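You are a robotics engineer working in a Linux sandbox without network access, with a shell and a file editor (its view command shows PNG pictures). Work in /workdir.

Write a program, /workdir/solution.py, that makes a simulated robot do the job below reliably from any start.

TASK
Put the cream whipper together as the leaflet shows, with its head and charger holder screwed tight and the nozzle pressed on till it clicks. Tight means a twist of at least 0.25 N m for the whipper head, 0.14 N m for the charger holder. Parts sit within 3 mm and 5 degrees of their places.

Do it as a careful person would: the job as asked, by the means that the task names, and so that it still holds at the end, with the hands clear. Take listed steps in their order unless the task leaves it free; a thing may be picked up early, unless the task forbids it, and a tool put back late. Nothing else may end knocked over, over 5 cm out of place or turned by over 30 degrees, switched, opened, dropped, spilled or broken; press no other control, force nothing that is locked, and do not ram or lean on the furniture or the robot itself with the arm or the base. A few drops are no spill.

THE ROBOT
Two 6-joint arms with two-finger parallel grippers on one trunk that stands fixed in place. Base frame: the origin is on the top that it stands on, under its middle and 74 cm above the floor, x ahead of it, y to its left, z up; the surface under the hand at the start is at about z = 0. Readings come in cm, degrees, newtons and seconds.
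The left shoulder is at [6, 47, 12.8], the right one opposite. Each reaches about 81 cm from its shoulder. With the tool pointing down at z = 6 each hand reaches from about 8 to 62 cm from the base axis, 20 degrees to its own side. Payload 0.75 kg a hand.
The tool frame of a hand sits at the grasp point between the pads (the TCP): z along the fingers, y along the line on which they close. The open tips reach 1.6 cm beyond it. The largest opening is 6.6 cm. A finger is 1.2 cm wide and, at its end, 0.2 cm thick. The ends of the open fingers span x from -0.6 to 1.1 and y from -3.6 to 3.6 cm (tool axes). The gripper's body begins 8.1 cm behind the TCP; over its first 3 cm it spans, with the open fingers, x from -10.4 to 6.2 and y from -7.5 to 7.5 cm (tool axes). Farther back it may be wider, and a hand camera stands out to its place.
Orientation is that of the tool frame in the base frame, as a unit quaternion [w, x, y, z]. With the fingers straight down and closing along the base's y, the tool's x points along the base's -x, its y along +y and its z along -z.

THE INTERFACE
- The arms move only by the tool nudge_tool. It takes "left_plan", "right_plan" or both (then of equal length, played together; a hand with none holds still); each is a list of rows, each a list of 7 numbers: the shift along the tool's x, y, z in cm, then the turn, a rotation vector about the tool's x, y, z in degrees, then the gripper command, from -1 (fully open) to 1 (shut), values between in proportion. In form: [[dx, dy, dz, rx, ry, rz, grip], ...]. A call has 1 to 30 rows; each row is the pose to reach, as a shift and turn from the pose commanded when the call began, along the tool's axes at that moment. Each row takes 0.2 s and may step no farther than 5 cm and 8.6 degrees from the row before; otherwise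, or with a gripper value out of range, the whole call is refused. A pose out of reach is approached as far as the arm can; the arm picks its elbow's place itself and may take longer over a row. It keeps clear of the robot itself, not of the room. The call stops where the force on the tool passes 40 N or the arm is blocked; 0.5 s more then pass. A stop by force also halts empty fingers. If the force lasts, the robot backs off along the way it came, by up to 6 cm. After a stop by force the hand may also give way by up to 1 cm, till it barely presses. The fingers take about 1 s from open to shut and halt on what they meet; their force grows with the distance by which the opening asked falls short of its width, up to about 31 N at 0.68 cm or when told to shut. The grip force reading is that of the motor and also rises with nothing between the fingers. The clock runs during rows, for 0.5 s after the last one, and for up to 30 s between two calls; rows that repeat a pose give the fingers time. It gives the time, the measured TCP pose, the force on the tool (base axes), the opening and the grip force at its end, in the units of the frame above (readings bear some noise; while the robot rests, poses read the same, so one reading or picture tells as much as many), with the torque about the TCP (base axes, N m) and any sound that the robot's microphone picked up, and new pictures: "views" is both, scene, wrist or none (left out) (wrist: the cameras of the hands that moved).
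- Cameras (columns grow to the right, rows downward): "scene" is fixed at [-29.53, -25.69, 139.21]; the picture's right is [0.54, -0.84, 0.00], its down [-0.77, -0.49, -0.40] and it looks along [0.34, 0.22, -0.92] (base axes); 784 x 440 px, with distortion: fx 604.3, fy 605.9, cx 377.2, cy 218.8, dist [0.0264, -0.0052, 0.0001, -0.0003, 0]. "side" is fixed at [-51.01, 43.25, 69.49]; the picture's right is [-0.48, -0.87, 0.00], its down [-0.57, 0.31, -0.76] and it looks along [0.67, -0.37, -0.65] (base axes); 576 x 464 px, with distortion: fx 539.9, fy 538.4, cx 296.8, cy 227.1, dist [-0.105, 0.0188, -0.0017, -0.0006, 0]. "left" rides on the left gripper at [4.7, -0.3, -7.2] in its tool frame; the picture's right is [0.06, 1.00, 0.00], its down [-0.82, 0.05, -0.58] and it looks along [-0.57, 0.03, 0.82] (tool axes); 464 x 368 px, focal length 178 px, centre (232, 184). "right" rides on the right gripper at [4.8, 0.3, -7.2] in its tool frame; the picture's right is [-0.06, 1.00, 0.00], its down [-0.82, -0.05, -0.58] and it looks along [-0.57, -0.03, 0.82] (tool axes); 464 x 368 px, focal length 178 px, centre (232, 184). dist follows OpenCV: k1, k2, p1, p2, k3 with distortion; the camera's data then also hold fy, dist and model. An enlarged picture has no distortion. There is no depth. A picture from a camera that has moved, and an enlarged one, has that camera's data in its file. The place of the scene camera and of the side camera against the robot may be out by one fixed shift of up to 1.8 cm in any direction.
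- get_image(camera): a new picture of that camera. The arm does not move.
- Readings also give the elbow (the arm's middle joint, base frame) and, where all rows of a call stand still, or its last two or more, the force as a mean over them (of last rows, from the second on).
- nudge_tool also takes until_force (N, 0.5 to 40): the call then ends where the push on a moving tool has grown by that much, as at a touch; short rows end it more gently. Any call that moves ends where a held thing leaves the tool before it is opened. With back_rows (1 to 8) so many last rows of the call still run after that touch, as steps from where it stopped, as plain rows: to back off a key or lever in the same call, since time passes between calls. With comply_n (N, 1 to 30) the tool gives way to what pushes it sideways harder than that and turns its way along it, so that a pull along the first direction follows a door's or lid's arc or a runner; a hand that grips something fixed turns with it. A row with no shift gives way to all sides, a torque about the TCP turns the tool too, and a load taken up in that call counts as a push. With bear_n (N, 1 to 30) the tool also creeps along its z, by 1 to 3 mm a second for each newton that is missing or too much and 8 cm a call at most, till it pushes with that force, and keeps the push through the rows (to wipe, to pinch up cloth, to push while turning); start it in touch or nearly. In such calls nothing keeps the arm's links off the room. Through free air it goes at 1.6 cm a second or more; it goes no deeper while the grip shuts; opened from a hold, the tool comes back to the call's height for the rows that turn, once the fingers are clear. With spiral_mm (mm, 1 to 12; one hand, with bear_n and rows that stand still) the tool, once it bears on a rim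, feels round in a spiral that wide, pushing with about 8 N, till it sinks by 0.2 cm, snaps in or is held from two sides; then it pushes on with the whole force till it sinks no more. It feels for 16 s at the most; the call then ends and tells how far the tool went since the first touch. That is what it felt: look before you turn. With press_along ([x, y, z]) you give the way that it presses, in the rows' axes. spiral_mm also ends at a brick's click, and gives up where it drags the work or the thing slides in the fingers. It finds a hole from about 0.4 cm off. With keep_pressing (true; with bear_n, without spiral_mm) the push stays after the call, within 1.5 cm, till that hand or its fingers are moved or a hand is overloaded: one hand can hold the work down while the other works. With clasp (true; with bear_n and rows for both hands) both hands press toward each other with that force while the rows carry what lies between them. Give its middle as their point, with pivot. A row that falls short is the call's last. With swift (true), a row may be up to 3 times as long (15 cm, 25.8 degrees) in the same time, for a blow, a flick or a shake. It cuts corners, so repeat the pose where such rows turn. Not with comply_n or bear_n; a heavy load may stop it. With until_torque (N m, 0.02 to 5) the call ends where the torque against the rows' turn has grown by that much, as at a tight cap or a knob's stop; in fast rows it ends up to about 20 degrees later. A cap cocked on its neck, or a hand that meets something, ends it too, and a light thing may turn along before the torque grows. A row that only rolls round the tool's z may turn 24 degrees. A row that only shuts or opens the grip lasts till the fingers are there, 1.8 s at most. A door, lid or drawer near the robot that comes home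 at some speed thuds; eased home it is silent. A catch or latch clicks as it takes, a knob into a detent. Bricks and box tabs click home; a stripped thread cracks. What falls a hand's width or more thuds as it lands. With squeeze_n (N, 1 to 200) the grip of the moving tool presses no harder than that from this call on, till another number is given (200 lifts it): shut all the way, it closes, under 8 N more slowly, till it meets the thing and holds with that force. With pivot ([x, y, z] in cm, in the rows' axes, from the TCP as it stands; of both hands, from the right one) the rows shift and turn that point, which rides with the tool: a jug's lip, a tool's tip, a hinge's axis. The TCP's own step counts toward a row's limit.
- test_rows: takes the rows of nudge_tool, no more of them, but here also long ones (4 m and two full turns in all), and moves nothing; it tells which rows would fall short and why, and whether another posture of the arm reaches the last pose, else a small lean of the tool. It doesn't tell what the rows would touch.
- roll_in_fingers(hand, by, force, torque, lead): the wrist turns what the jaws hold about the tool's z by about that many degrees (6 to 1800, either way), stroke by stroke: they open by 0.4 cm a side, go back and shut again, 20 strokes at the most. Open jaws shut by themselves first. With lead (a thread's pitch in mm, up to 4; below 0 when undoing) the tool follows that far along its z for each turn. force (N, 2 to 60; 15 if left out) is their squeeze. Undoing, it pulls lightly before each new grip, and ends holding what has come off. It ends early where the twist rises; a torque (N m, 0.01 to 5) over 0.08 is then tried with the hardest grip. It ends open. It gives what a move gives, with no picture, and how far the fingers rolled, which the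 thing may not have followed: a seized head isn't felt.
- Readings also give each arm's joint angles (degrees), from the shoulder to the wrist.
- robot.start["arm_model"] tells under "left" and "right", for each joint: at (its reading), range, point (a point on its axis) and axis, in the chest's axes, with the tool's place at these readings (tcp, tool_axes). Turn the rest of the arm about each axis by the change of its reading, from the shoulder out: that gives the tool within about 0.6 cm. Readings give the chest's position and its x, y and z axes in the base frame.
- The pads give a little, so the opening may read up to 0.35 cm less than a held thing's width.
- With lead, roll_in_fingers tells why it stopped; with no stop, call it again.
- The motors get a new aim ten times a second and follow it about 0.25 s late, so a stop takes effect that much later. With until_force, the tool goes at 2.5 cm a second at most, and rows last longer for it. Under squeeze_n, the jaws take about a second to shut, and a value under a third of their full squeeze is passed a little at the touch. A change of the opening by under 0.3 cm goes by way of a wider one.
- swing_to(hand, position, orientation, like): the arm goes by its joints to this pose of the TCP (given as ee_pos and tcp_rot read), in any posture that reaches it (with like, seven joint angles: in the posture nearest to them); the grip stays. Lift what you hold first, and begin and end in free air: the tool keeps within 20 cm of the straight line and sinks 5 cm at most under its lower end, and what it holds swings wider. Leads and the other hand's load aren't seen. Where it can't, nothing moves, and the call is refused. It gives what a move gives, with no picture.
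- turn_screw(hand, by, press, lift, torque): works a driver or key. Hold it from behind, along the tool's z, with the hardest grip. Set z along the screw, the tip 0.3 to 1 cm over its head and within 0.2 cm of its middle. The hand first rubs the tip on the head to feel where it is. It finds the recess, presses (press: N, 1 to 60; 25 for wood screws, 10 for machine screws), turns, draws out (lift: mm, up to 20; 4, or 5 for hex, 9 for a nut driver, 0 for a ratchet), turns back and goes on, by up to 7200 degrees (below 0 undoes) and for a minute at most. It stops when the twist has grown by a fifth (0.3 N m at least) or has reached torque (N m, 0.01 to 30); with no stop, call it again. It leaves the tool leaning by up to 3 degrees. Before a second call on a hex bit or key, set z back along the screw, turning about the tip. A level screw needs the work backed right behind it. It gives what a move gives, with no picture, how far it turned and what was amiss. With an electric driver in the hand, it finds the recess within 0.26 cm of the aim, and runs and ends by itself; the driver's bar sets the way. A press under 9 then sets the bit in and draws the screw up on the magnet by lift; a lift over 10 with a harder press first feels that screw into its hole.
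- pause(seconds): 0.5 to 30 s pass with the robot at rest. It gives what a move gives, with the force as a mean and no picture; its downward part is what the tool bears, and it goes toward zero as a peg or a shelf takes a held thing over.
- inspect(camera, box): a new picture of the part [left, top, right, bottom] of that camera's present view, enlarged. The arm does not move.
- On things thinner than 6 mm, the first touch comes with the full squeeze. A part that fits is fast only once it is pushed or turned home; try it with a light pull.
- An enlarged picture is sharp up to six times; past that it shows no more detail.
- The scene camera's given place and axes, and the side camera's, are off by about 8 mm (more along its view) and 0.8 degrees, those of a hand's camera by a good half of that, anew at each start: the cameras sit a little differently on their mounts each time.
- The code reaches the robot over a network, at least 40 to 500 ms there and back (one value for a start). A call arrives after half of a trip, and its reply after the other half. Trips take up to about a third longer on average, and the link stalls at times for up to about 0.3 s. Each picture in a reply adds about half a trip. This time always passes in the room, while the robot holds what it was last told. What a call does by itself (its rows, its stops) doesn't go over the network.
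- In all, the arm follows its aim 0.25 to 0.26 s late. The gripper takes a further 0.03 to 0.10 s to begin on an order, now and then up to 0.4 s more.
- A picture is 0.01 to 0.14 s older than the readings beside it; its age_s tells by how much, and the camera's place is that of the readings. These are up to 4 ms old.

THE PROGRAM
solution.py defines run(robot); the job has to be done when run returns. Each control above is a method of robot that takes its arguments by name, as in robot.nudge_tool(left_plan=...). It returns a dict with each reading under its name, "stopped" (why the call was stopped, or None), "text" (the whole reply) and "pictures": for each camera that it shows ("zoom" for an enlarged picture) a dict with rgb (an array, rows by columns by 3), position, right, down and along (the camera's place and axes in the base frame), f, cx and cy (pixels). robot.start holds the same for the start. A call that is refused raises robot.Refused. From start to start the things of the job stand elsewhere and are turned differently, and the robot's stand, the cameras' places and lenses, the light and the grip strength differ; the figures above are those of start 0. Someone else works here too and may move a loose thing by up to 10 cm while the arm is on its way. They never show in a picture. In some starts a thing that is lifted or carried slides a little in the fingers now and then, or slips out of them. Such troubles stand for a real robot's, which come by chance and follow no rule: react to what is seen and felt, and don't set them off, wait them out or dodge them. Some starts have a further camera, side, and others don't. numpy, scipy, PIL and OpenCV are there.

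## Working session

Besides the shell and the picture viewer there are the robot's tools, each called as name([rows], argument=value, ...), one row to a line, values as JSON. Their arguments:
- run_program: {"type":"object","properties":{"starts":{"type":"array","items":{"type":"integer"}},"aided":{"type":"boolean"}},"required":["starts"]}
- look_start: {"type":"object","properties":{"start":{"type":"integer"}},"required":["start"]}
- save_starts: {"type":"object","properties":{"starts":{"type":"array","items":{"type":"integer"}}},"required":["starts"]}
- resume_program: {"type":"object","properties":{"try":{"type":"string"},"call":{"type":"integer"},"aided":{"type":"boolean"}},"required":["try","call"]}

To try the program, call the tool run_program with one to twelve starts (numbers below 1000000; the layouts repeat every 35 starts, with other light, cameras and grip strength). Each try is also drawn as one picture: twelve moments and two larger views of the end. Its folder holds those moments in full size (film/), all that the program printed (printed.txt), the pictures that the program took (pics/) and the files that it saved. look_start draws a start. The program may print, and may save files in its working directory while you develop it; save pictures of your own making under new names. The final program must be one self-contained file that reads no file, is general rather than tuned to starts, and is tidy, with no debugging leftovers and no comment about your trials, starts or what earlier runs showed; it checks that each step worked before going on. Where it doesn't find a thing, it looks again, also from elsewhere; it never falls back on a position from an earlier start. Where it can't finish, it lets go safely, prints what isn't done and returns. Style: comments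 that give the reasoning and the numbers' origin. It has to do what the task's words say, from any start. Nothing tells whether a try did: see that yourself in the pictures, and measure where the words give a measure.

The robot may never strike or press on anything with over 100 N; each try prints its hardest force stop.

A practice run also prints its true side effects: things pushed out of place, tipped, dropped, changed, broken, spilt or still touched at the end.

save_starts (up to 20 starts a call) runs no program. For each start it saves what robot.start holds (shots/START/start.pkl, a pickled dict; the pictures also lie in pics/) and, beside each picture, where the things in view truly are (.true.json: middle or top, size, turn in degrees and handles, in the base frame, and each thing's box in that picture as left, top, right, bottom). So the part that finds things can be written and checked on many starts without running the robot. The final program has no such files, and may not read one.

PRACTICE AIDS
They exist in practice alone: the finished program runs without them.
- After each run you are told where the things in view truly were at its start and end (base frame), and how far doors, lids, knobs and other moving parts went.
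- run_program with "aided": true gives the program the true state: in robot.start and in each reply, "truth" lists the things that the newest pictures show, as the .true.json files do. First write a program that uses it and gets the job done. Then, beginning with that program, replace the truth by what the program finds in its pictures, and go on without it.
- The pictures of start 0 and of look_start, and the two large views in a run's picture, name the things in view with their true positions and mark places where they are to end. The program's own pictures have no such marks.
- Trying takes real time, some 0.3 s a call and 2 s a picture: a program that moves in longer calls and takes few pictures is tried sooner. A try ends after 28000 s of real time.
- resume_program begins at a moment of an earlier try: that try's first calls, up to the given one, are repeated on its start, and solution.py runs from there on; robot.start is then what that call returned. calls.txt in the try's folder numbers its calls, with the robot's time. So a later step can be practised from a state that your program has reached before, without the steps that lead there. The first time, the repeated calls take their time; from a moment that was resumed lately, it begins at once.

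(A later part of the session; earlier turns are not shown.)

```bash
cd /workdir && cat src/c_parts.py src/d_kin.py src/e_survey.py
```

```text
# ---------------------------------------------------------------- the things (cm; measured in enlarged pictures)

MID = (0, 0)
ALL = (-1, 99)
HEAD_TOP, INLET_TOP, STEM_TOP = 2.9, 4.4, 4.13
INLET, STEM = (1.37, 0), (-1.76, 0)


def hoops(*sizes, n=8):
    """Points on level circles (radius, height)."""
    a = np.linspace(0, 2 * np.pi, n, endpoint=False)
    return np.concatenate([np.c_[r * np.cos(a), r * np.sin(a), z + 0 * a] for r, z in sizes])


def halo(r, top, foot=0.0):
    """Points round an upright cylinder's outline for a camera toward +x: before its foot, beside it, past its top."""
    return np.array([p for p in hoops((r, foot)) if p[0] > -0.01] + [p for p in hoops((r, top)) if p[0] < 0.01]
                    + [(0, s * r, foot + f * (top - foot)) for s in (-1, 1) for f in (0.33, 0.67)])


def box(*ranges):
    return np.stack(np.meshgrid(*ranges), -1).reshape(-1, 3).astype(float)


def edges(corners, cue):
    """The sides of a flat polygon, given counterclockwise, as lines."""
    corners = [vec(*c) for c in corners]
    normal = np.cross(corners[1] - corners[0], corners[2] - corners[1])
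    return [(a, b, unit(np.cross(b - a, normal)), cue) for a, b in zip(corners, corners[1:] + corners[:1])]


LEVER = Pose((-1.0, 2.85, 3.85), turn([17, 0, 0])), vec(0.58, 1.45, 0.16)
SQUARE = np.array([(-1, -1, 1), (1, -1, 1), (1, 1, 1), (-1, 1, 1)])

BOTTLE = Shape([(MID, [(0, 0), (3.12, 0), (3.12, 0.95), (3.05, 1.0), (3.05, 9.7), (2.93, 10.25), (2.35, 11.6),
                       (2.35, 13.4), (2.14, 13.4), (2.14, 2), (0, 2)], ANY, (5, 11))],
               [(MID, 2.14, 13.4, LIGHTER), (MID, 2.34, 13.4, DARKER), (MID, 3.12, 0.02, LIGHTER), (MID, 3.05, 1.01, DARKER)],
               colour=("dark", hoops((0.7, 13.4), (1.6, 13.4)), halo(3.7, 13.4, 2)))
GASKET = Shape([(MID, [(1.62, 0), (1.85, 0), (2.05, 0.4), (2.05, 0.66), (2.35, 0.66), (2.35, 1.06), (2.3, 1.1),
                       (1.57, 1.1), (1.62, 0)], FROM_BLUE, (0.6, 1.2))],
               [(MID, 1.62, 0.02, TO_BLUE)],
               colour=("blue", hoops((1.95, 1.1), n=12), np.r_[halo(2.9, 1.1, 0.4), hoops((0.5, 0.5), n=6)]))
HEAD = Shape([(MID, [(0, 0), (2.9, 0), (2.92, HEAD_TOP - 0.16), (2.78, HEAD_TOP), (0, HEAD_TOP)], ANY, ALL),
              (INLET, [(0, 2), (1.04, 2), (1.04, INLET_TOP - 0.1), (0.95, INLET_TOP), (0.7, INLET_TOP),
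                       (0.48, INLET_TOP - 0.3), (0.48, 3), (0, 3)], None, ALL),
              (STEM, [(0, 2), (0.43, 2), (0.43, STEM_TOP - 0.15), (0.3, STEM_TOP), (0, STEM_TOP)], None, ALL)],
             [(MID, 2.78, HEAD_TOP, DARKER), (INLET, 0.7, INLET_TOP, LIGHTER), (INLET, 0.95, INLET_TOP, DARKER),
              (INLET, 1.04, 2.98, LIGHTER), (STEM, 0.3, STEM_TOP, DARKER), (STEM, 0.43, 2.98, LIGHTER)],
             edges(LEVER[0](SQUARE * LEVER[1]), LIGHTER), [LEVER],
             colour=("pale", hoops((1.2, HEAD_TOP), (2.4, HEAD_TOP), n=10), halo(3.5, HEAD_TOP)))
CHARGER = Shape([(MID, [(0, 0), (0.4, 0), (0.4, 0.9), (0.87, 1.9), (0.87, 5.6), (0.8, 5.94), (0.62, 6.22), (0.34, 6.41),
                        (0, 6.48)], FROM_GOLD, ALL)],
                colour=("gold", hoops((0.45, 2), (0.45, 3.7), (0.45, 5.4), n=4), halo(1.4, 6, 1.5)))
HOLDER = Shape([(MID, [(0, 0), (1.44, 0), (1.44, 6.69), (0.95, 7.2), (0, 7.2)], LIGHTER, ALL)],
               [(MID, 0.93, 7.2, DARKER)],
               colour=("dark", hoops((0.9, 0.3), (0.9, 2.5), (0.9, 4.5), (1.0, 6.6), n=4), halo(2.0, 7)))
NOZZLE = Shape([(MID, [(0, 0), (0.87, 0), (0.79, 1.0), (0.77, 2), (0.77, 2.1), (0, 2.1)], FROM_GREY, (-1, 2)),
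                (MID, [(0, 1.9), (0.77, 1.9), (0.77, 2), (0.74, 3.0), (0.46, 4.28), (0.43, 4.4), (0.27, 4.4), (0.27, 3), (0, 3)],
                 FROM_WHITE, (2, 4.3))],
               [(MID, 0.27, 4.4, LIGHTER), (MID, 0.43, 4.4, DARKER)],
               colour=("pale", hoops((0.4, 2.2), (0.4, 3.2), (0.4, 4.2), n=4), halo(1.5, 3.8)))
BLOCK = Shape([(MID, [(0, 0), (2.5, 0), (2.5, 3.2), (0, 3.2)], None, ALL)], [(MID, 1.0, 3.2, LIGHTER)],
              edges(SQUARE * (3, 2.5, 3.2), ANY),
              colour=("wood", hoops((1.6, 3.2), (2.2, 3.2)), halo(4.2, 3.2)))


def on_board(*rows):
    """Points of the leaflet's slanted board from (across, up) in cm; it faces -y."""
    return np.array([(u, -9.65 + 0.48 * v, 0.88 * v) for u, v in rows])


LEAFLET = Shape([], lines=edges(on_board((-21, 0), (21, 0), (21, 30), (-21, 30)), FROM_WHITE),
                colour=("paper", on_board(*[(u, 1) for u in range(-20, 21, 4)], *[(u, v) for u in (-20, 20) for v in (3, 8, 13, 18)]),
                        on_board(*[(u, -1.3) for u in range(-20, 21, 4)], *[(u, v) for u in (-22.5, 22.5) for v in (0, 1, 2, 8, 12)])))
LEAFLET.middle, LEAFLET.radius, LEAFLET.height = vec(0, -2.5, 13), 22.0, 26.5

# The most telling things come first, so that a search can leave out the places that they take up.
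SHAPES = dict(gasket=GASKET, block=BLOCK, charger=CHARGER, bottle=BOTTLE, holder=HOLDER, head=HEAD, nozzle=NOZZLE)
# The score from which a find counts: between the worst of the thing itself and the best of look-alikes.
SURE = dict(gasket=0.3, block=0.38, charger=0.24, bottle=0.2, holder=0.34, head=0.17, nozzle=0.22)

# What an arm has to keep clear of, as convex solids.
HULLS = dict(leaflet=Hull(np.r_[box((-21, 21), (-9.7, 9.7), (0,)), box((-21, 21), (4, 6), (26.5,))]),
             gasket=Hull(hoops((2.4, 0), (2.4, 1.1), n=12)), block=Hull(box((-3, 3), (-2.5, 2.5), (0, 3.2))),
             charger=Hull(hoops((1, 0), (1, 6.5))), holder=Hull(hoops((1.5, 0), (1.5, 7.2))),
             bottle=Hull(hoops((3.2, 0), (3.2, 10), (2.4, 13.4), n=12)), head=Hull(hoops((3, 0), (3, 3), (2.3, 4.4), n=12)),
             lever=Hull(LEVER[0](box((-1, 1), (-1, 1), (-1, 1)) * LEVER[1])), nozzle=Hull(hoops((0.9, 0), (0.6, 4.4))))
# The robot's own fixed parts: the trunk's foot, pole and head, and each arm's plate, turret and box.
FIXED = [Hull(hoops((4.9, 0), (4.9, 4), (3.7, 10), n=12)),
         Hull(np.r_[hoops((2.3, 10)) + (-1, 0, 0), hoops((2.3, 54)) + (-15.5, 0, 0)]),
         Hull(np.r_[box((-18, -12), (-3, 3), (54,)), box((-16, -7), (-5, 5), (62, 69))]),
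         *[Hull(points + (6, y, 0)) for y in (-47, 47)
           for points in (hoops((11, 0), (11, 2)), hoops((7, 0), (7, 16)), box((-21, -7), (-5, 5), (0, 5)))]]

# Tool frame, y counted from a finger's inner face; triangulated from hand pictures at four openings.
TIP, TIP_X = 1.6, 0.33  # the tips end 1.6 cm beyond the TCP; their middle lies a little toward the hand camera
FINGER_EDGES = [((0.79, 0.243, 1.39), (1.28, 1.152, -0.82), (1, 0.5, 0.4)),
                ((0.82, -0.01, 1.58), (-0.05, -0.01, 1.585), (0, -1, 1)),
                ((-0.263, 0.0, 1.4), (-2.01, 0.497, -2.955), (-1, -1, 0.3))]
FINGER_HULL = [(0.95, -0.1, 1.75), (-0.3, -0.1, 1.75), (0.95, 0.35, 1.75), (1.75, 0.55, -2.5), (1.85, 2.2, -2.5),
               (2.7, 1.0, -5), (2.7, 3.2, -5), (-2.85, 0.55, -5.4), (2.7, 4.2, -8), (-3.5, 4.2, -8), (-3.5, 0.8, -8)]


def on_finger(points, opening, side):
    return (np.array(points, float) + (0, opening / 2, 0)) * (1, side, 1)


def finger_edges(opening):
    """The fingers as a shape; fitting it tells how the hand camera sits on the hand."""
    shape = Shape([], lines=[(on_finger(a, opening, s), on_finger(b, opening, s), vec(*out) * (1, s, 1), LIGHTER)
                             for a, b, out in FINGER_EDGES for s in (-1, 1)])
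    shape.radius, shape.middle = opening / 2 + 1, vec(0, 0, 0.5)
    return shape


def finger_hulls(opening):
    return [Hull(on_finger(FINGER_HULL, opening, side)) for side in (-1, 1)]


# How a part is held: the fingertips' height above its foot, and the opening that then reads.
Grip = namedtuple("Grip", "height width")
GRIPS = dict(bottle=Grip(12.1, 4.6), gasket=Grip(0.45, 4.57), head=Grip(0.8, 5.73), charger=Grip(4.0, 1.59),
             holder=Grip(4.7, 2.74), nozzle=Grip(2.5, 1.31))
# Where it goes: on which part and where on that; the heights of its foot above that part's where it passes over
# everything, begins to enter and comes to rest; and how far aside it must be to let the hand camera see the seat.
Seat = namedtuple("Seat", "on at over entry rest aside")
SEATS = dict(gasket=Seat("bottle", MID, 13.4, 13.4, 12.8, 4.2), head=Seat("gasket", MID, 1.1, 1.1, 0.0, 4.4),
             charger=Seat("head", INLET, 4.5, INLET_TOP, 3.0, 2.0), holder=Seat("head", INLET, 9.5, INLET_TOP, 3.8, 2.5),
             nozzle=Seat("head", STEM, 4.5, STEM_TOP, 3.6, 0.0))


# ---------------------------------------------------------------- arm geometry

# Lengths and joint ranges as in robot.start["arm_model"]. Angles here are: waist, shoulder, elbow, forearm roll,
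# wrist pitch, wrist roll, all right-handed (the left arm's readings mirror the three rolls).
SHOULDER = {"left": vec(6, 47, 12.8), "right": vec(6, -47, 12.8)}
UPPER, FORE, HAND = vec(6, 0, 30), 30.0, 19.97
LOWEST, HIGHEST = vec(-175, -104, 2, -175, -105, -175), vec(175, 70, 178, 175, 126, 175)


def links(side, a):
    """Elbow point, wrist point and tool pose for joint angles a."""
    R = spin(a[0]) @ pitch(a[1])
    elbow = SHOULDER[side] + R @ UPPER
    R = R @ pitch(a[2])
    wrist = elbow + FORE * R[:, 2]
    R = R @ spin(a[3]) @ pitch(a[4]) @ spin(a[5])
    return elbow, wrist, Pose(wrist + HAND * R[:, 2], R)


def joints(side, tool, like):
    """Joint angles (elbow up, wrist most like the given angles) that give this tool pose, or None if too far."""
    w = tool.p - HAND * tool.axis - SHOULDER[side]
    d, upper = norm(w), norm(UPPER)
    if not 8 < d < upper + FORE - 0.01:
        return None
    sight = np.degrees(np.arctan2(np.hypot(w[0], w[1]), w[2]))
    arm = sight - np.degrees(np.arccos((d * d + upper ** 2 - FORE ** 2) / (2 * d * upper)))
    fore = sight + np.degrees(np.arccos((d * d + FORE ** 2 - upper ** 2) / (2 * d * FORE)))
    shoulder = arm - bearing(UPPER[::-2])
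    M = (spin(bearing(w)) @ pitch(fore)).T @ tool.R
    bend = np.degrees(np.arccos(np.clip(M[2, 2], -1, 1)))
    twist = bearing(M[:, 2])
    last = bearing(((spin(twist) @ pitch(bend)).T @ M)[:, 0])
    wrists = [like[3:] + wrap(vec(*wrist) - like[3:]) for wrist in ((twist, bend, last), (twist + 180, -bend, last + 180))]
    wrist = min(wrists, key=lambda v: norm((v - like[3:]) * (1, 2, 0.3)))
    return vec(bearing(w), shoulder, fore - shoulder, *wrist)


def hinges(side, a):
    """A point on each joint's axis and the axis' direction."""
    elbow, wrist, tool = links(side, a)
    across = spin(a[0])[:, 1]
    fore = unit(wrist - elbow)
    points = [SHOULDER[side], SHOULDER[side], elbow, wrist, wrist, wrist]
    return np.array(points), np.array([UP, across, across, fore, turn(fore * a[3]) @ across, tool.axis])


# ---------------------------------------------------------------- calibration

class Survey:
    """One least-squares estimate of the arms' joint offsets, all cameras' mounts and the places of standing things.

    The readings are some degrees off, but constant joint offsets explain nearly all of that. Things of known shape
    that stand upright on the table serve as landmarks: every sighting of one improves the whole estimate.
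    """

    def __init__(self):
        self.index, self.mounts, self.sightings = {}, {}, []
        self.x, self.cov = np.zeros(0), np.zeros((0, 0))
        self.old, self.pull = np.zeros((0, 0)), np.zeros(0)  # the priors and older sightings say: old @ x = pull

    def declare(self, key, value, sigma):
        self.index[key] = np.arange(len(self.x), len(self.x) + len(value))
        variance = np.square(sigma)
        self.x, self.cov = np.r_[self.x, value], block_diag(self.cov, np.diag(variance))
        self.old, self.pull = block_diag(self.old, np.diag(1 / variance)), np.r_[self.pull, value / variance]

    def __getitem__(self, key):
        return self.x[self.index[key]]

    def add_camera(self, name, mount):
        """mount: the given pose, of a hand camera in its tool's frame. The sigmas are the stated errors."""
        self.mounts[name] = mount
        if name in SHOULDER:
            self.declare(name, np.zeros(6), [0.5, 0.35, 0.6] + [0.4] * 3)
            self.declare((name, "joints"), np.zeros(6), [1.2, 1.2, 1.5, 2.5, 2.5, 2.0])
            self.declare((name, "foot"), np.zeros(3), [0.3, 0.3, 0.1])
        else:
            self.declare(name, np.zeros(6), [1.2] * 3 + [0.6] * 3)

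    def add_mark(self, pose, spread, rise):
        """A new landmark (x, y, z, yaw); spread and rise are how far its place and its height are in doubt."""
        key = len(self.index)
        self.declare(key, vec(*pose.p, pose.yaw), [spread, spread, rise, 20])
        return key

    def mark(self, key):
        return Pose(self[key][:3], spin(self[key][3]))

    def mount(self, name):
        return self.mounts[name].moved(self[name][:3], self[name][3:])

    def tool(self, side, angles):
        """Where the tool truly is at these joint readings."""
        return links(side, angles + self[side, "joints"])[2].moved(self[side, "foot"])

    def angles(self, side, tool, like):
        """The joint readings at which the tool is truly at this pose, or None."""
        a = joints(side, tool.moved(-self[side, "foot"]), like)
        return None if a is None else a - self[side, "joints"]

    def camera(self, name, angles=None):
        return self.mount(name) if angles is None else self.tool(name, angles) @ self.mount(name)

    def _drift(self, name, angles, point, key):
        """How a landmark moves against a camera (shift at the point, turn) per unit of each unknown."""
        J = np.zeros((6, len(self.x)))

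        def hinge(columns, origins, axes):
            J[:, columns] = -np.r_[np.radians(np.cross(axes, point - origins)).T, axes.T]

        frame = np.eye(3) if angles is None else self.tool(name, angles).R
        J[:3, self.index[name][:3]] = -frame
        hinge(self.index[name][3:], self.camera(name, angles).p, frame.T)
        if angles is not None and key != "fingers":
            hinge(self.index[name, "joints"], *hinges(name, angles + self[name, "joints"]))
            J[:3, self.index[name, "foot"]] = -np.eye(3)
        if key not in ("fingers", None):
            J[[0, 1, 2, 5], self.index[key]] = 1
        return J

    def doubt(self, view, point, key=None):
        """Standard deviation (cm across the line of sight) of where a view should show a landmark's point."""
        J = self._drift(view.name, view.angles, point, key)[:3]
        J = view.pose.R[:, :2].T @ J
        return float(np.sqrt(np.linalg.eigvalsh(J @ self.cov @ J.T)[-1]))

    @staticmethod
    def _sighting(found, key):
        view = found.view
        S, b = found.evidence()
        return view.name, view.angles, key, found.shape, view.pose.inv() @ found.pose, S @ block_diag(view.pose.R, view.pose.R), b

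    def _residual(self, name, angles, key, shape, seen, S, b):
        camera = self.camera(name, angles)
        seen = camera @ seen
        expected = self.tool(name, angles) if key == "fingers" else self.mark(key)
        turned = turn_of(between(seen.axis, expected.axis) if shape.round else expected.R @ seen.R.T)
        S = S @ block_diag(camera.R.T, camera.R.T)
        J = self._drift(name, angles, seen(shape.middle), key)
        if shape.round:
            J[5] = 0
        return S @ np.r_[expected(shape.middle) - seen(shape.middle), turned] - b, S @ J

    def absorb(self, fits):
        """Take in one picture's fits (by landmark, or "fingers"); returns the keys of those that disagree with the rest."""
        sightings = {key: self._sighting(found, key) for key, found in fits.items()}
        rows = {key: self._residual(*sighting) for key, sighting in sightings.items()}

        def misfit(without=None):
            kept = [row for key, row in rows.items() if key != without]
            if not kept:
                return 0.0
            r, J = (np.concatenate(part) for part in zip(*kept))
            return r @ np.linalg.solve(np.eye(len(r)) + J @ self.cov @ J.T, r)

        while rows:
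            worst = min(rows, key=misfit)
            if misfit() - misfit(worst) < 7 ** 2:  # seven standard deviations
                break
            del rows[worst]
        self.sightings += [sightings[key] for key in rows]
        for n in range(3 if rows else 0):
            self._improve(settled=n > 0, retire=max(0, len(self.sightings) - 30) if n == 2 else 0)
        return [key for key in fits if key not in rows]

    def _improve(self, settled, retire):
        """One Gauss-Newton step. Sightings that fit badly lose weight; the oldest are kept only as linear terms."""
        H, g = self.old.copy(), self.pull.copy()
        for i, sighting in enumerate(self.sightings, 1):
            r, J = self._residual(*sighting)
            w = 1 / (1 + r @ r / 16) if settled else 1 / np.sqrt(1 + r @ r / 400)
            H += w * J.T @ J
            g += w * J.T @ (J @ self.x - r)
            if i == retire:
                self.old, self.pull = H.copy(), g.copy()
        del self.sightings[:retire]
        self.cov = np.linalg.inv(H)
        self.x = np.linalg.solve(H, g)
```

```bash
cd /workdir && cat src/f_arm.py src/g_find.py src/h_eyes.py
```

```text
# ---------------------------------------------------------------- moving an arm

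OPEN = 6.6
# Friction holds a joint until its aim leads by this much (degrees); measured by creeping each joint to and fro.
PLAY = vec(0.17, 0.55, 0.35, 0.15, 0.17, 0.15)
STIFFNESS = vec(0.75, 3.0, 4.0, 0.17, 0.65, 0.18)  # N m per degree, from force readings against the joints' lag
SWEEP = vec(1.2, 1.0, 0.85, 0.4, 0.4, 0.25)  # the most that any bit of the arm moves, in cm per degree of each joint
PARK = vec(0, -19, 91, 0, 109, 0)  # drawn in, pointing ahead, hand down and above everything on the table

# The arm as balls (x, y, z, radius), laid over pictures of it: a finger, the hand's rails, camera, motor and wrist.
FINGER_BALLS = np.array([(0.33, 0.15, 1.2, 0.65), (0.1, 0.45, 0, 1.0), (-0.1, 0.9, -1.6, 1.5), (0, 1.5, -3.6, 2.2),
                         (-0.2, 2.2, -6.3, 2.8)])
HAND_BALLS = np.array([*[(x, y, -9.9, 2.1) for x in (-1.9, 1.5) for y in (-5.9, -2, 2, 5.9)],
                       (4.9, 0, -8.4, 1.9), (3.8, 0, -11, 1.8), (-5.2, 0, -11.3, 2.6), (-9, -1.1, -12, 3.3),
                       (-9, 1.1, -12, 3.3), (0, 0, -13.5, 3.3), (0, 0, -17.5, 3.8)])
FOREARM_BALLS = np.array([(0, 5), (0.17, 5), (0.35, 3.8), (0.53, 3.8), (0.7, 4.5), (0.87, 5.5), (1, 5.5)])  # share, radius
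UPPER_BALLS = np.array([(0.2, 3.5), (0.4, 3), (0.6, 3), (0.8, 3.5), (1, 5.5)])


class Mishap(Exception):
    """Something did not go as it should; the job takes stock and tries again."""


def line(start, end, step=3.0, degrees=7.0):
    """Poses along the straight way, without the start."""
    shift, rotation = end.p - start.p, turn_of(end.R @ start.R.T)
    n = int(max(1, np.ceil(norm(shift) / step), np.ceil(norm(rotation) / degrees)))
    return [start.moved(shift * i / n, rotation * i / n) for i in range(1, n + 1)]


def backed(tool, distance):
    return tool @ Pose((0, 0, -distance))


class Arm:
    """Takes true tool poses and commands ahead of them by each joint's play and sag, which it learns as it goes."""

    def __init__(self, robot, side, survey):
        self.robot, self.side, self.survey = robot, side, survey
        self.read(robot.start)
        self.aim = self.angles.copy()  # the joint angles last commanded; rows are given from their pose
        self.sag = np.zeros(6)
        self.grip = 1 - 2 * min(self.width, OPEN) / OPEN
        self.load = self.hold = None  # the name of what it carries, and that thing's pose in the tool frame

    def read(self, reply):
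        self.reply = reply
        mirror = -1 if self.side == "left" else 1
        self.angles = np.delete(reply[self.side + "_joint angles"], 2) * (mirror, 1, 1, mirror, 1, mirror)
        w, x, y, z = reply[self.side + "_tcp_rot"]
        self.refine(Pose(reply[self.side + "_ee_pos"], Rotation.from_quat([x, y, z, w]).as_matrix()))
        self.width, self.twist = reply[self.side + "_gripper_width"], reply[self.side + "_wrist_torque"][2]

    def refine(self, reading):
        """The tool's pose is read more finely than the joints."""
        self.reading, exact = reading, joints(self.side, reading, self.angles)
        if exact is not None and np.abs(exact - self.angles).max() < 2:
            self.angles = exact

    @property
    def tool(self):
        return self.survey.tool(self.side, self.angles)

    def balls(self, angles, opening):
        """Rows (x, y, z, radius): the fingers' ten come first, the upper arm's five last."""
        a, foot = angles + self.survey[self.side, "joints"], self.survey[self.side, "foot"]
        elbow, wrist, tool = links(self.side, a)
        fingers = [on_finger(FINGER_BALLS[:, :3], opening, side) for side in (-1, 1)]
        upper = (spin(a[0]) @ pitch(a[1]))[:, 2] * UPPER[2]
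        centres = np.r_[tool(np.concatenate([*fingers, HAND_BALLS[:, :3]])), wrist + FOREARM_BALLS[:, :1] * (elbow - wrist),
                        SHOULDER[self.side] + UPPER_BALLS[:, :1] * upper]
        radii = [rows[:, -1] for rows in (FINGER_BALLS, FINGER_BALLS, HAND_BALLS, FOREARM_BALLS, UPPER_BALLS)]
        return np.c_[centres + foot, np.concatenate(radii)]

    def solve(self, poses, like=None):
        """Joint readings for a run of tool poses, or None where one is out of reach."""
        path, a = [], self.angles if like is None else like
        for pose in poses:
            a = self.survey.angles(self.side, pose, a)
            if a is None or (a < LOWEST).any() or (a > HIGHEST).any():
                return None
            path.append(a)
        return path

    def send(self, aims, **options):
        """Command these joint angles, in as many rows and calls as their limits need. False: a stop asked for came."""
        last = self.aim
        steps = []
        for aim in aims:
            move = links(self.side, last)[2].inv() @ links(self.side, aim)[2]
            n = int(max(1, np.ceil(norm(move.p) / 4.6), np.ceil(norm(turn_of(move.R)) / 8.2)))
            steps += [last + (aim - last) * i / n for i in range(1, n + 1)]
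            last = aim
        while steps:
            start = links(self.side, self.aim)[2].inv()
            moves = [start @ links(self.side, aim)[2] for aim in steps[:30]]
            count = next((i for i, move in enumerate(moves) if norm(turn_of(move.R)) > 170), len(moves))
            rows = [[*move.p.tolist(), *turn_of(move.R).tolist(), float(self.grip)] for move in moves[:count]]
            self.aim, steps = steps[count - 1], steps[count:]
            self.read(self.robot.nudge_tool(**{self.side + "_plan": rows}, **options))
            why = self.reply["stopped"]
            if why:  # the robot now aims at about where it is
                self.aim, self.sag = self.angles.copy(), np.zeros(6)
                if "amount asked" not in why:
                    raise Mishap(f"the {self.side} arm stopped ({why})")
                return False
        return True

    def follow(self, path, push=None, rest=0, touching=False, **options):
        """Go through these joint readings; push is a force (N, base axes) to exert on whatever is there."""
        if path is None:
            raise Mishap(f"a pose is out of the {self.side} arm's reach")
        before = last = self.angles
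        lead, aims = np.zeros(6), []
        for a in path:
            moving = np.abs(a - last) > 0.07
            lead, last = np.where(moving, PLAY * np.sign(a - last), lead), np.where(moving, a, last)
            aims.append(a + lead + self.sag + self.yielding(a, push))
        done = self.send(aims + aims[-1:] * rest, **options)
        if done and push is None and not touching:
            lag = self.aim - self.angles
            told = np.where(lead != 0, lag - lead, np.clip(self.sag, lag - PLAY, lag + PLAY))
            # Each landing scatters by 0.1 degrees, so after a short move only a part of the miss is sag.
            self.sag += np.clip(0.45 + norm(self.angles - before) / 40, 0, 1) * np.clip(told - self.sag, -1.5, 1.5)
        return done

    def yielding(self, a, force):
        """By how much the joints give under a force at the tool."""
        if force is None:
            return np.zeros(6)
        points, axes = hinges(self.side, a)
        return np.cross(axes, links(self.side, a)[2].p - points) @ force / 100 / STIFFNESS

    def go(self, pose, step=2.0, within=None, **options):
        """Straight to a pose, step cm a row; with within (cm), correct until the readings say that it is that near."""
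        self.follow(self.solve(line(self.tool, pose, step)), **options)
        for _ in range(6 if within else 0):
            if self.miss(pose) < within:
                break
            self.follow(self.solve([pose]))

    def miss(self, pose):
        off = pose.inv() @ self.tool
        return max(norm(off.p), 0.15 * norm(turn_of(off.R)))

    def swing(self, stops):
        """By the joints from stop to stop, easing in and out so that no corner is cut and a load isn't jolted."""
        path, last = [], self.angles
        for stop in stops:
            n = int(max(norm((stop - last) * SWEEP) / (2.2 if self.load else 3), np.abs(stop - last).max() / 6)) + 2
            path += [last + (stop - last) * (1 - np.cos(np.pi * i / n)) / 2 for i in range(1, n + 1)]
            last = stop
        self.follow(path, rest=1)

    def open(self, width=OPEN):
        self.grip, self.load = 1 - 2 * min(width, OPEN) / OPEN, None
        self.send([self.aim])

    def shut(self):
        self.grip = 1
        self.send([self.aim] * 2)


class Room:
    """The solids that one arm has to keep clear of, and ways between them."""

    def __init__(self, arm, solids):
        self.arm, self.solids = arm, [(solid, pose.inv()) for solid, pose in solids]

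    def body(self, angles, opening, loaded):
        balls = self.arm.balls(angles, opening)[:-5]
        if loaded:
            shape, place = SHAPES[self.arm.load], self.arm.survey.tool(self.arm.side, angles) @ self.arm.hold
            end = min(shape.radius, shape.height) / 2
            balls = np.r_[balls, [(*place(z * UP), 1.15 * shape.radius) for z in np.linspace(end, shape.height - end, 4)]]
        return balls

    def gap(self, path, opening, loaded=False, floor=None):
        """The least distance (cm) to any solid along a path; -1 if it is None or dips under the floor.

        Without a floor, the fingers may go down to the table and the rest of the arm to 0.7 cm above it.
        """
        if path is None:
            return -1.0
        balls = np.array([self.body(a, opening, loaded) for a in path])
        bottoms = balls[..., 2] - balls[..., 3]
        if bottoms[:, 10:].min() < 0.7 if floor is None else bottoms.min() < floor:
            return -1.0
        return min((solid.distance(into(balls[..., :3])) - balls[..., 3]).min() for solid, into in self.solids)

    def route(self, goal):
        """Joint stops from where the arm is to the goal: the shortest way by a few higher and drawn-in postures."""
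        arm, loaded = self.arm, self.arm.load is not None
        nodes = [arm.angles, goal]
        for a in nodes[:2]:
            tool = arm.survey.tool(arm.side, a)
            for pose in (tool.moved(7 * UP), tool.moved(15 * UP), backed(tool, 10)):
                nodes += arm.solve([pose], a) or []
            nodes += [PARK + (a[0], 0, 0, 0, 0, roll) for roll in (a[5], 0)]
        nodes += [PARK + (a[0], 0, 0, 0, 0, b[5]) for a, b in ((arm.angles, goal), (goal, arm.angles))]
        # 2 cm covers sag and trailing; 15 cm is above anything that someone may have put in the way.
        need = min(2.2, *[self.gap([a], arm.width, loaded, -9) for a in nodes[:2]]) - 0.2
        floor = min(15, *[(b[:, 2] - b[:, 3]).min() for b in (self.body(a, arm.width, loaded) for a in nodes[:2])]) - 1
        queue, reached = [(0.0, [0])], set()
        while queue:
            length, way = heapq.heappop(queue)
            if way[-1] in reached:
                continue
            if len(way) > 1:
                a, b = nodes[way[-2]], nodes[way[-1]]
                if self.gap(np.linspace(a, b, int(norm((b - a) * SWEEP) / 2) + 3), arm.width, loaded, floor) < need:
                    continue
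            if way[-1] == 1:
                return [nodes[i] for i in way[1:]]
            reached.add(way[-1])
            for i in set(range(len(nodes))) - reached:
                heapq.heappush(queue, (length + 5 + norm((nodes[i] - nodes[way[-1]]) * SWEEP), way + [i]))
        raise Mishap(f"the {arm.side} arm has no free way")


# ---------------------------------------------------------------- finding things in a picture

SPOTS = grid(np.arange(-22, 48, 0.5), np.arange(-50, 50, 0.5))


def standing(view, name, spots, others=(), count=3):
    """Fits of a thing standing on the likeliest of the spots, best first; score joins colour and outline."""
    shape, fits = SHAPES[name], []
    spots = spots[view.inside(view.pixels(spots + shape.middle)) & ((spots - view.pose.p) @ view.pose.axis > 1)]
    if not len(spots):
        return fits
    match = colour_match(view, shape, spots)
    keep = match > 0.2
    for solid, pose in view.covers:
        keep[keep] = ~solid.hides(pose.inv()(spots[keep] + shape.middle), pose.inv()(view.pose.p))
    spots, match = spots[keep], match[keep]
    for i in peaks(spots, match, 2.0, 0.5 * match.max(initial=0), count):
        pose, reach = Pose(spots[i]), 0.6 * view.scale(spots[i] + shape.middle) + 1
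        if not shape.round:
            pose = best_yaw(view, shape, pose, reach, others)
        found = fit(view, shape, pose, [0.6, 0.6, 0.15, 0.5, 0.5, 8], reach, others)
        found.match = match[i]
        found.score = found.merit * match[i] * min(1, found.shown / 0.6)
        fits.append(found)
    return sorted(fits, key=lambda found: -found.score)


def best_yaw(view, shape, pose, reach, others=()):
    def merit(yaw):
        outline = Outline(view, shape, Pose(pose.p, spin(yaw)), others, spacing=2.5)
        return outline.best_shift(reach, max(0.8, reach / 6))[1] if len(outline) > 8 else 0

    return Pose(pose.p, spin(max(range(0, 360, 12), key=merit)))


def find_leaflet(view):
    """It stands beyond the parts, facing the robot, or behind the post, facing the same way as the robot."""
    best, pose = 0, None
    for yaw in (*range(-117, -60, 3), *range(63, 120, 3)):
        spots = grid(np.arange(28, 56) if yaw < 0 else np.arange(-36, -10), np.arange(-28, 29))
        match = colour_match(view, LEAFLET, spots, yaw)
        if match.max() > best:
            best, pose = match.max(), Pose(spots[match.argmax()], spin(yaw))
    if pose is None:
        return None
    found = fit(view, LEAFLET, pose, [1, 1, 0.1, 0.2, 0.2, 3], 1.5 * view.scale(pose.p))
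    found.match = best
    found.score = best * found.merit
    return found


def find_table(view):
    """The table as a solid: the convex hull of all that has its colour, apart from specks."""
    bare = view.sample(view.tint("table"), SPOTS[:, None]).reshape(len(np.unique(SPOTS[:, 0])), -1) > 0.5
    labels, _ = ndimage.label(ndimage.binary_opening(bare, np.ones((5, 5))))
    areas = np.bincount(labels.ravel())
    spots = SPOTS[((labels > 0) & (areas[labels] > 0.2 * areas[1:].max(initial=0))).ravel()]
    return Hull(np.r_[spots - 50 * UP, spots + 50 * UP]) if len(spots) > 2000 else None


# ---------------------------------------------------------------- keeping track of the things

class Eyes:
    """Where everything is. Each picture checks the things in it, and looks for those that have gone missing."""

    def __init__(self, robot, survey, arms):
        self.robot, self.survey, self.arms = robot, survey, arms
        self.marks = {}  # the things whose place is known, with their landmarks
        self.built = ["bottle"]  # the parts that are on the whipper
        self.leaflet = self.table = None
        pictures = robot.start["pictures"]
        self.fixed = [name for name in ("scene", "side") if name in pictures]
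        for name in self.fixed:
            survey.add_camera(name, View(pictures[name]).given)
        for side, arm in arms.items():
            survey.add_camera(side, arm.reading.inv() @ View(pictures[side]).given)
        for side in arms:
            self.sight_fingers(self.view(side, pictures[side]))
        self.overview(self.view("scene", pictures["scene"]))

    def pose(self, name):
        if name not in self.marks:
            raise Mishap(f"the {name} is not where it was")
        return self.survey.mark(self.marks[name])

    def expect(self, name, pose, spread=20.0, rise=0.003):
        """From now on the thing is taken to be at this pose, give or take spread sideways and rise in height."""
        self.marks[name] = self.survey.add_mark(pose, spread, rise)

    @property
    def top(self):
        """The whipper's uppermost large part, by which it is found."""
        return [name for name in self.built if name in ("bottle", "gasket", "head")][-1]

    def lost(self):
        held = [arm.load for arm in self.arms.values()]
        return [name for name in SHAPES if name not in self.marks and name not in held
                and (name not in self.built or name == self.top)]

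    def solids(self, without=()):
        names = [name for name in self.marks if name not in without]
        solids = [(HULLS[name], self.pose(name)) for name in names] + [(hull, Pose()) for hull in FIXED]
        if "head" in self.marks and "lever" not in without:
            solids.append((HULLS["lever"], self.pose("head")))
        return solids + ([(HULLS["leaflet"], self.leaflet.pose)] if self.leaflet else [])

    def view(self, camera, picture):
        view = View(picture)
        view.name, view.angles = camera, None
        view.covers = [(hull, Pose()) for hull in FIXED] + ([(HULLS["leaflet"], self.leaflet.pose)] if self.leaflet else [])
        for side, arm in self.arms.items():
            if side == camera:
                arm.refine(view.given @ self.survey.mounts[side].inv())
                view.angles = arm.angles.copy()
                view.covers += [(hull, arm.tool) for hull in finger_hulls(arm.width)]
            else:
                view.covers.append((Balls(arm.balls(arm.angles, arm.width) * (1, 1, 1, 0.85)), Pose()))
            if arm.load:
                view.covers.append((SHAPES[arm.load], arm.tool @ arm.hold))
        view.pose = self.survey.camera(camera, view.angles)
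        return view

    def take(self, camera):
        return self.view(camera, self.robot.get_image(camera=camera)["pictures"][camera])

    def zoom(self, view, point):
        """An enlargement at about 14 pixels per cm around a point."""
        size = vec(view.w, view.h) * view.scale(point) / 14
        corner = np.clip(view.pixels(point) - size / 2, 0, vec(view.w, view.h) - size)
        reply = self.robot.inspect(camera=view.name, box=[int(v) for v in (*corner, *(corner + size))])
        return self.view(view.name, reply["pictures"]["zoom"])

    def sight_fingers(self, view):
        arm = self.arms[view.name]
        view.covers = []
        found = fit(view, finger_edges(arm.width), arm.tool, [0.6] * 3 + [0.4] * 3, 1.3 * view.scale(arm.tool.p),
                    depths=np.arange(-2.1, 2.2, 0.3))
        if found.merit > 0.3:
            self.survey.absorb({"fingers": found})

    def others(self, view, name):
        """The other things, as far as they could hide some of this one."""
        sight = unit(view.pose.p - self.pose(name).p) if name in self.marks else None
        return [(SHAPES[other], self.pose(other)) for other in self.marks if other != name and
                (sight is None or norm(np.cross(self.pose(other).p - self.pose(name).p, sight)) < 17)]

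    def search(self, view, name, spots=SPOTS):
        """Fits of a thing on any spot that no other thing takes up."""
        if name in self.built:
            spots = spots + self.level * UP
        for solid, pose in self.solids([name, "lever", *self.built] if name in self.built else [name]):
            spots = spots[solid.distance(pose.inv()(spots + 0.5 * UP)) > 0.6 * SHAPES[name].radius]
        return standing(view, name, spots, [] if name in self.built else self.others(view, name))

    def confirm(self, view, name):
        """A fit of the thing near its known place, False if it should show there but doesn't, None if it is hidden."""
        shape, pose, others = SHAPES[name], self.pose(name), self.others(view, name)
        outline = Outline(view, shape, pose, others)
        shown, doubt = len(outline) / outline.total, self.survey.doubt(view, pose(shape.middle), self.marks[name])
        if shown < 0.3:
            return None
        if doubt < 0.4:
            found = fit(view, shape, pose, [doubt + 0.1] * 3 + [0.5, 0.5, 4], 3 * doubt * view.scale(pose.p) + 2, others)
            if found.merit > 0.28 and found.shown > 0.3:
                return found
        else:
            around = np.arange(-3 * doubt, 3 * doubt + 0.5, 0.5)
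            fits = standing(view, name, pose.p + grid(around, around), others, 2)
            if fits and fits[0].score > SURE[name]:
                return fits[0]
        return False if shown > 0.7 else None

    def update(self, view):
        """Use a picture; returns the fits of the things seen in it."""
        answers = {name: self.confirm(view, name) for name in self.marks}
        seen = {name: found for name, found in answers.items() if found}
        odd = self.survey.absorb({self.marks[name]: found for name, found in seen.items()})
        view = self.again(view)
        for name in SHAPES:
            doubted = answers.get(name) is False or self.marks.get(name) in odd
            if not (name in self.lost() or doubted and (name not in self.built or name == self.top)):
                continue
            seen.pop(name, None)
            fits = self.search(view, name)
            if fits and fits[0].score > SURE[name]:
                seen[name] = fits[0]
                self.moved(name, fits[0])
            elif doubted and self.gone(view, name):
                print(f"the {name} has gone from its place")
                for part in self.built if name in self.built else [name]:
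                    self.marks.pop(part, None)
        return seen

    def again(self, view):
        """The same picture with the camera's pose as now estimated."""
        before, view.pose = view.pose, self.survey.camera(view.name, view.angles)
        if view.angles is not None:  # fingers and load ride with the camera
            change = view.pose @ before.inv()
            view.covers = [(solid, change @ pose if norm(pose.p - before.p) < 22 and pose.p[2] > 0.2 else pose)
                           for solid, pose in view.covers]
        return view

    def gone(self, view, name):
        """Whether there is nothing but table where the thing should show."""
        shape, pose = SHAPES[name], self.pose(name)
        sure = self.survey.doubt(view, pose(shape.middle), self.marks[name]) < 0.5
        return sure and np.nanmean(view.sample(view.tint("table"), pose(shape.colour[1])[None])) > 0.85

    @property
    def level(self):
        return dict(bottle=0.0, gasket=SEATS["gasket"].rest, head=self.head_level)[self.top]

    def moved(self, name, found):
        pose = Pose((*found.pose.p[:2], self.level if name in self.built else 0), spin(found.pose.yaw))
        if name in self.marks and norm(pose.p - self.pose(name).p) > 1:
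            print(f"the {name} has moved by {norm(pose.p - self.pose(name).p):.1f} cm")
        self.expect(name, pose, rise=0.05 if pose.p[2] else 0.003)
        self.survey.absorb({self.marks[name]: found})
        if name in self.built:
            for part in self.built:
                if part == "bottle" != name:
                    self.expect(part, Pose(self.pose(name).p * (1, 1, 0)), 0.15)
                elif part in ("charger", "holder", "nozzle"):
                    self.expect(part, self.seat(part), 0.1, 0.3)

    def seat(self, name):
        """Where a part's foot rests when it is put on the whipper."""
        seat = SEATS[name]
        return self.pose(seat.on) @ Pose((*seat.at, seat.rest))

    def overview(self, view):
        """Use a picture of a fixed camera, which also shows the leaflet and how far the table goes."""
        covers, view.covers = view.covers, [cover for cover in view.covers if cover[0] is not HULLS["leaflet"]]
        found = find_leaflet(view)
        if found and found.match > 0.6 and (not self.leaflet or found.score > 0.8 * self.leaflet.score):
            self.leaflet, covers = found, view.covers + [(HULLS["leaflet"], found.pose)]
        view.covers = covers
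        if view.name == "scene":
            self.table = find_table(view)
        self.update(view)

    def scan(self):
        """Look at the table with the fixed cameras, enlarging what might be a missing thing."""
        for camera in self.fixed:
            view = self.take(camera)
            self.overview(view)
            for name in self.lost():
                for found in self.search(view, name):
                    if name in self.lost() and found.match > 0.35:
                        self.update(self.zoom(view, found.pose(SHAPES[name].middle)))
            if self.leaflet and not self.lost():
                break

    def look(self, arm):
        """Use a picture of a hand's camera: first for what it holds, then for what stands around."""
        view = self.take(arm.side)
        if arm.load:
            self.in_hand(arm, view)
            view.covers = [(solid, arm.tool @ arm.hold if solid is SHAPES[arm.load] else pose) for solid, pose in view.covers]
        self.last = view
        return self.update(view)

    def in_hand(self, arm, view):
        """Measure how the load sits. It can slide between the flat pads and swivel there, but hardly leave their middle."""
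        shape, close = SHAPES[arm.load], copy.copy(view)
        close.pose, close.covers = self.survey.mount(arm.side), [(hull, Pose()) for hull in finger_hulls(arm.width)]
        pinch = arm.hold.inv()(vec(TIP_X, 0, TIP))
        scale = close.scale(arm.hold(shape.middle))
        found = fit(close, shape, arm.hold, [0.12, 0.05, 0.12, 1, 2, 2], 0.2 * scale, origin=pinch)
        if found.merit < 0.3:
            raise Mishap(f"the {arm.load} does not sit in the fingers as it should")
        arm.hold = found.pose
        return found
```

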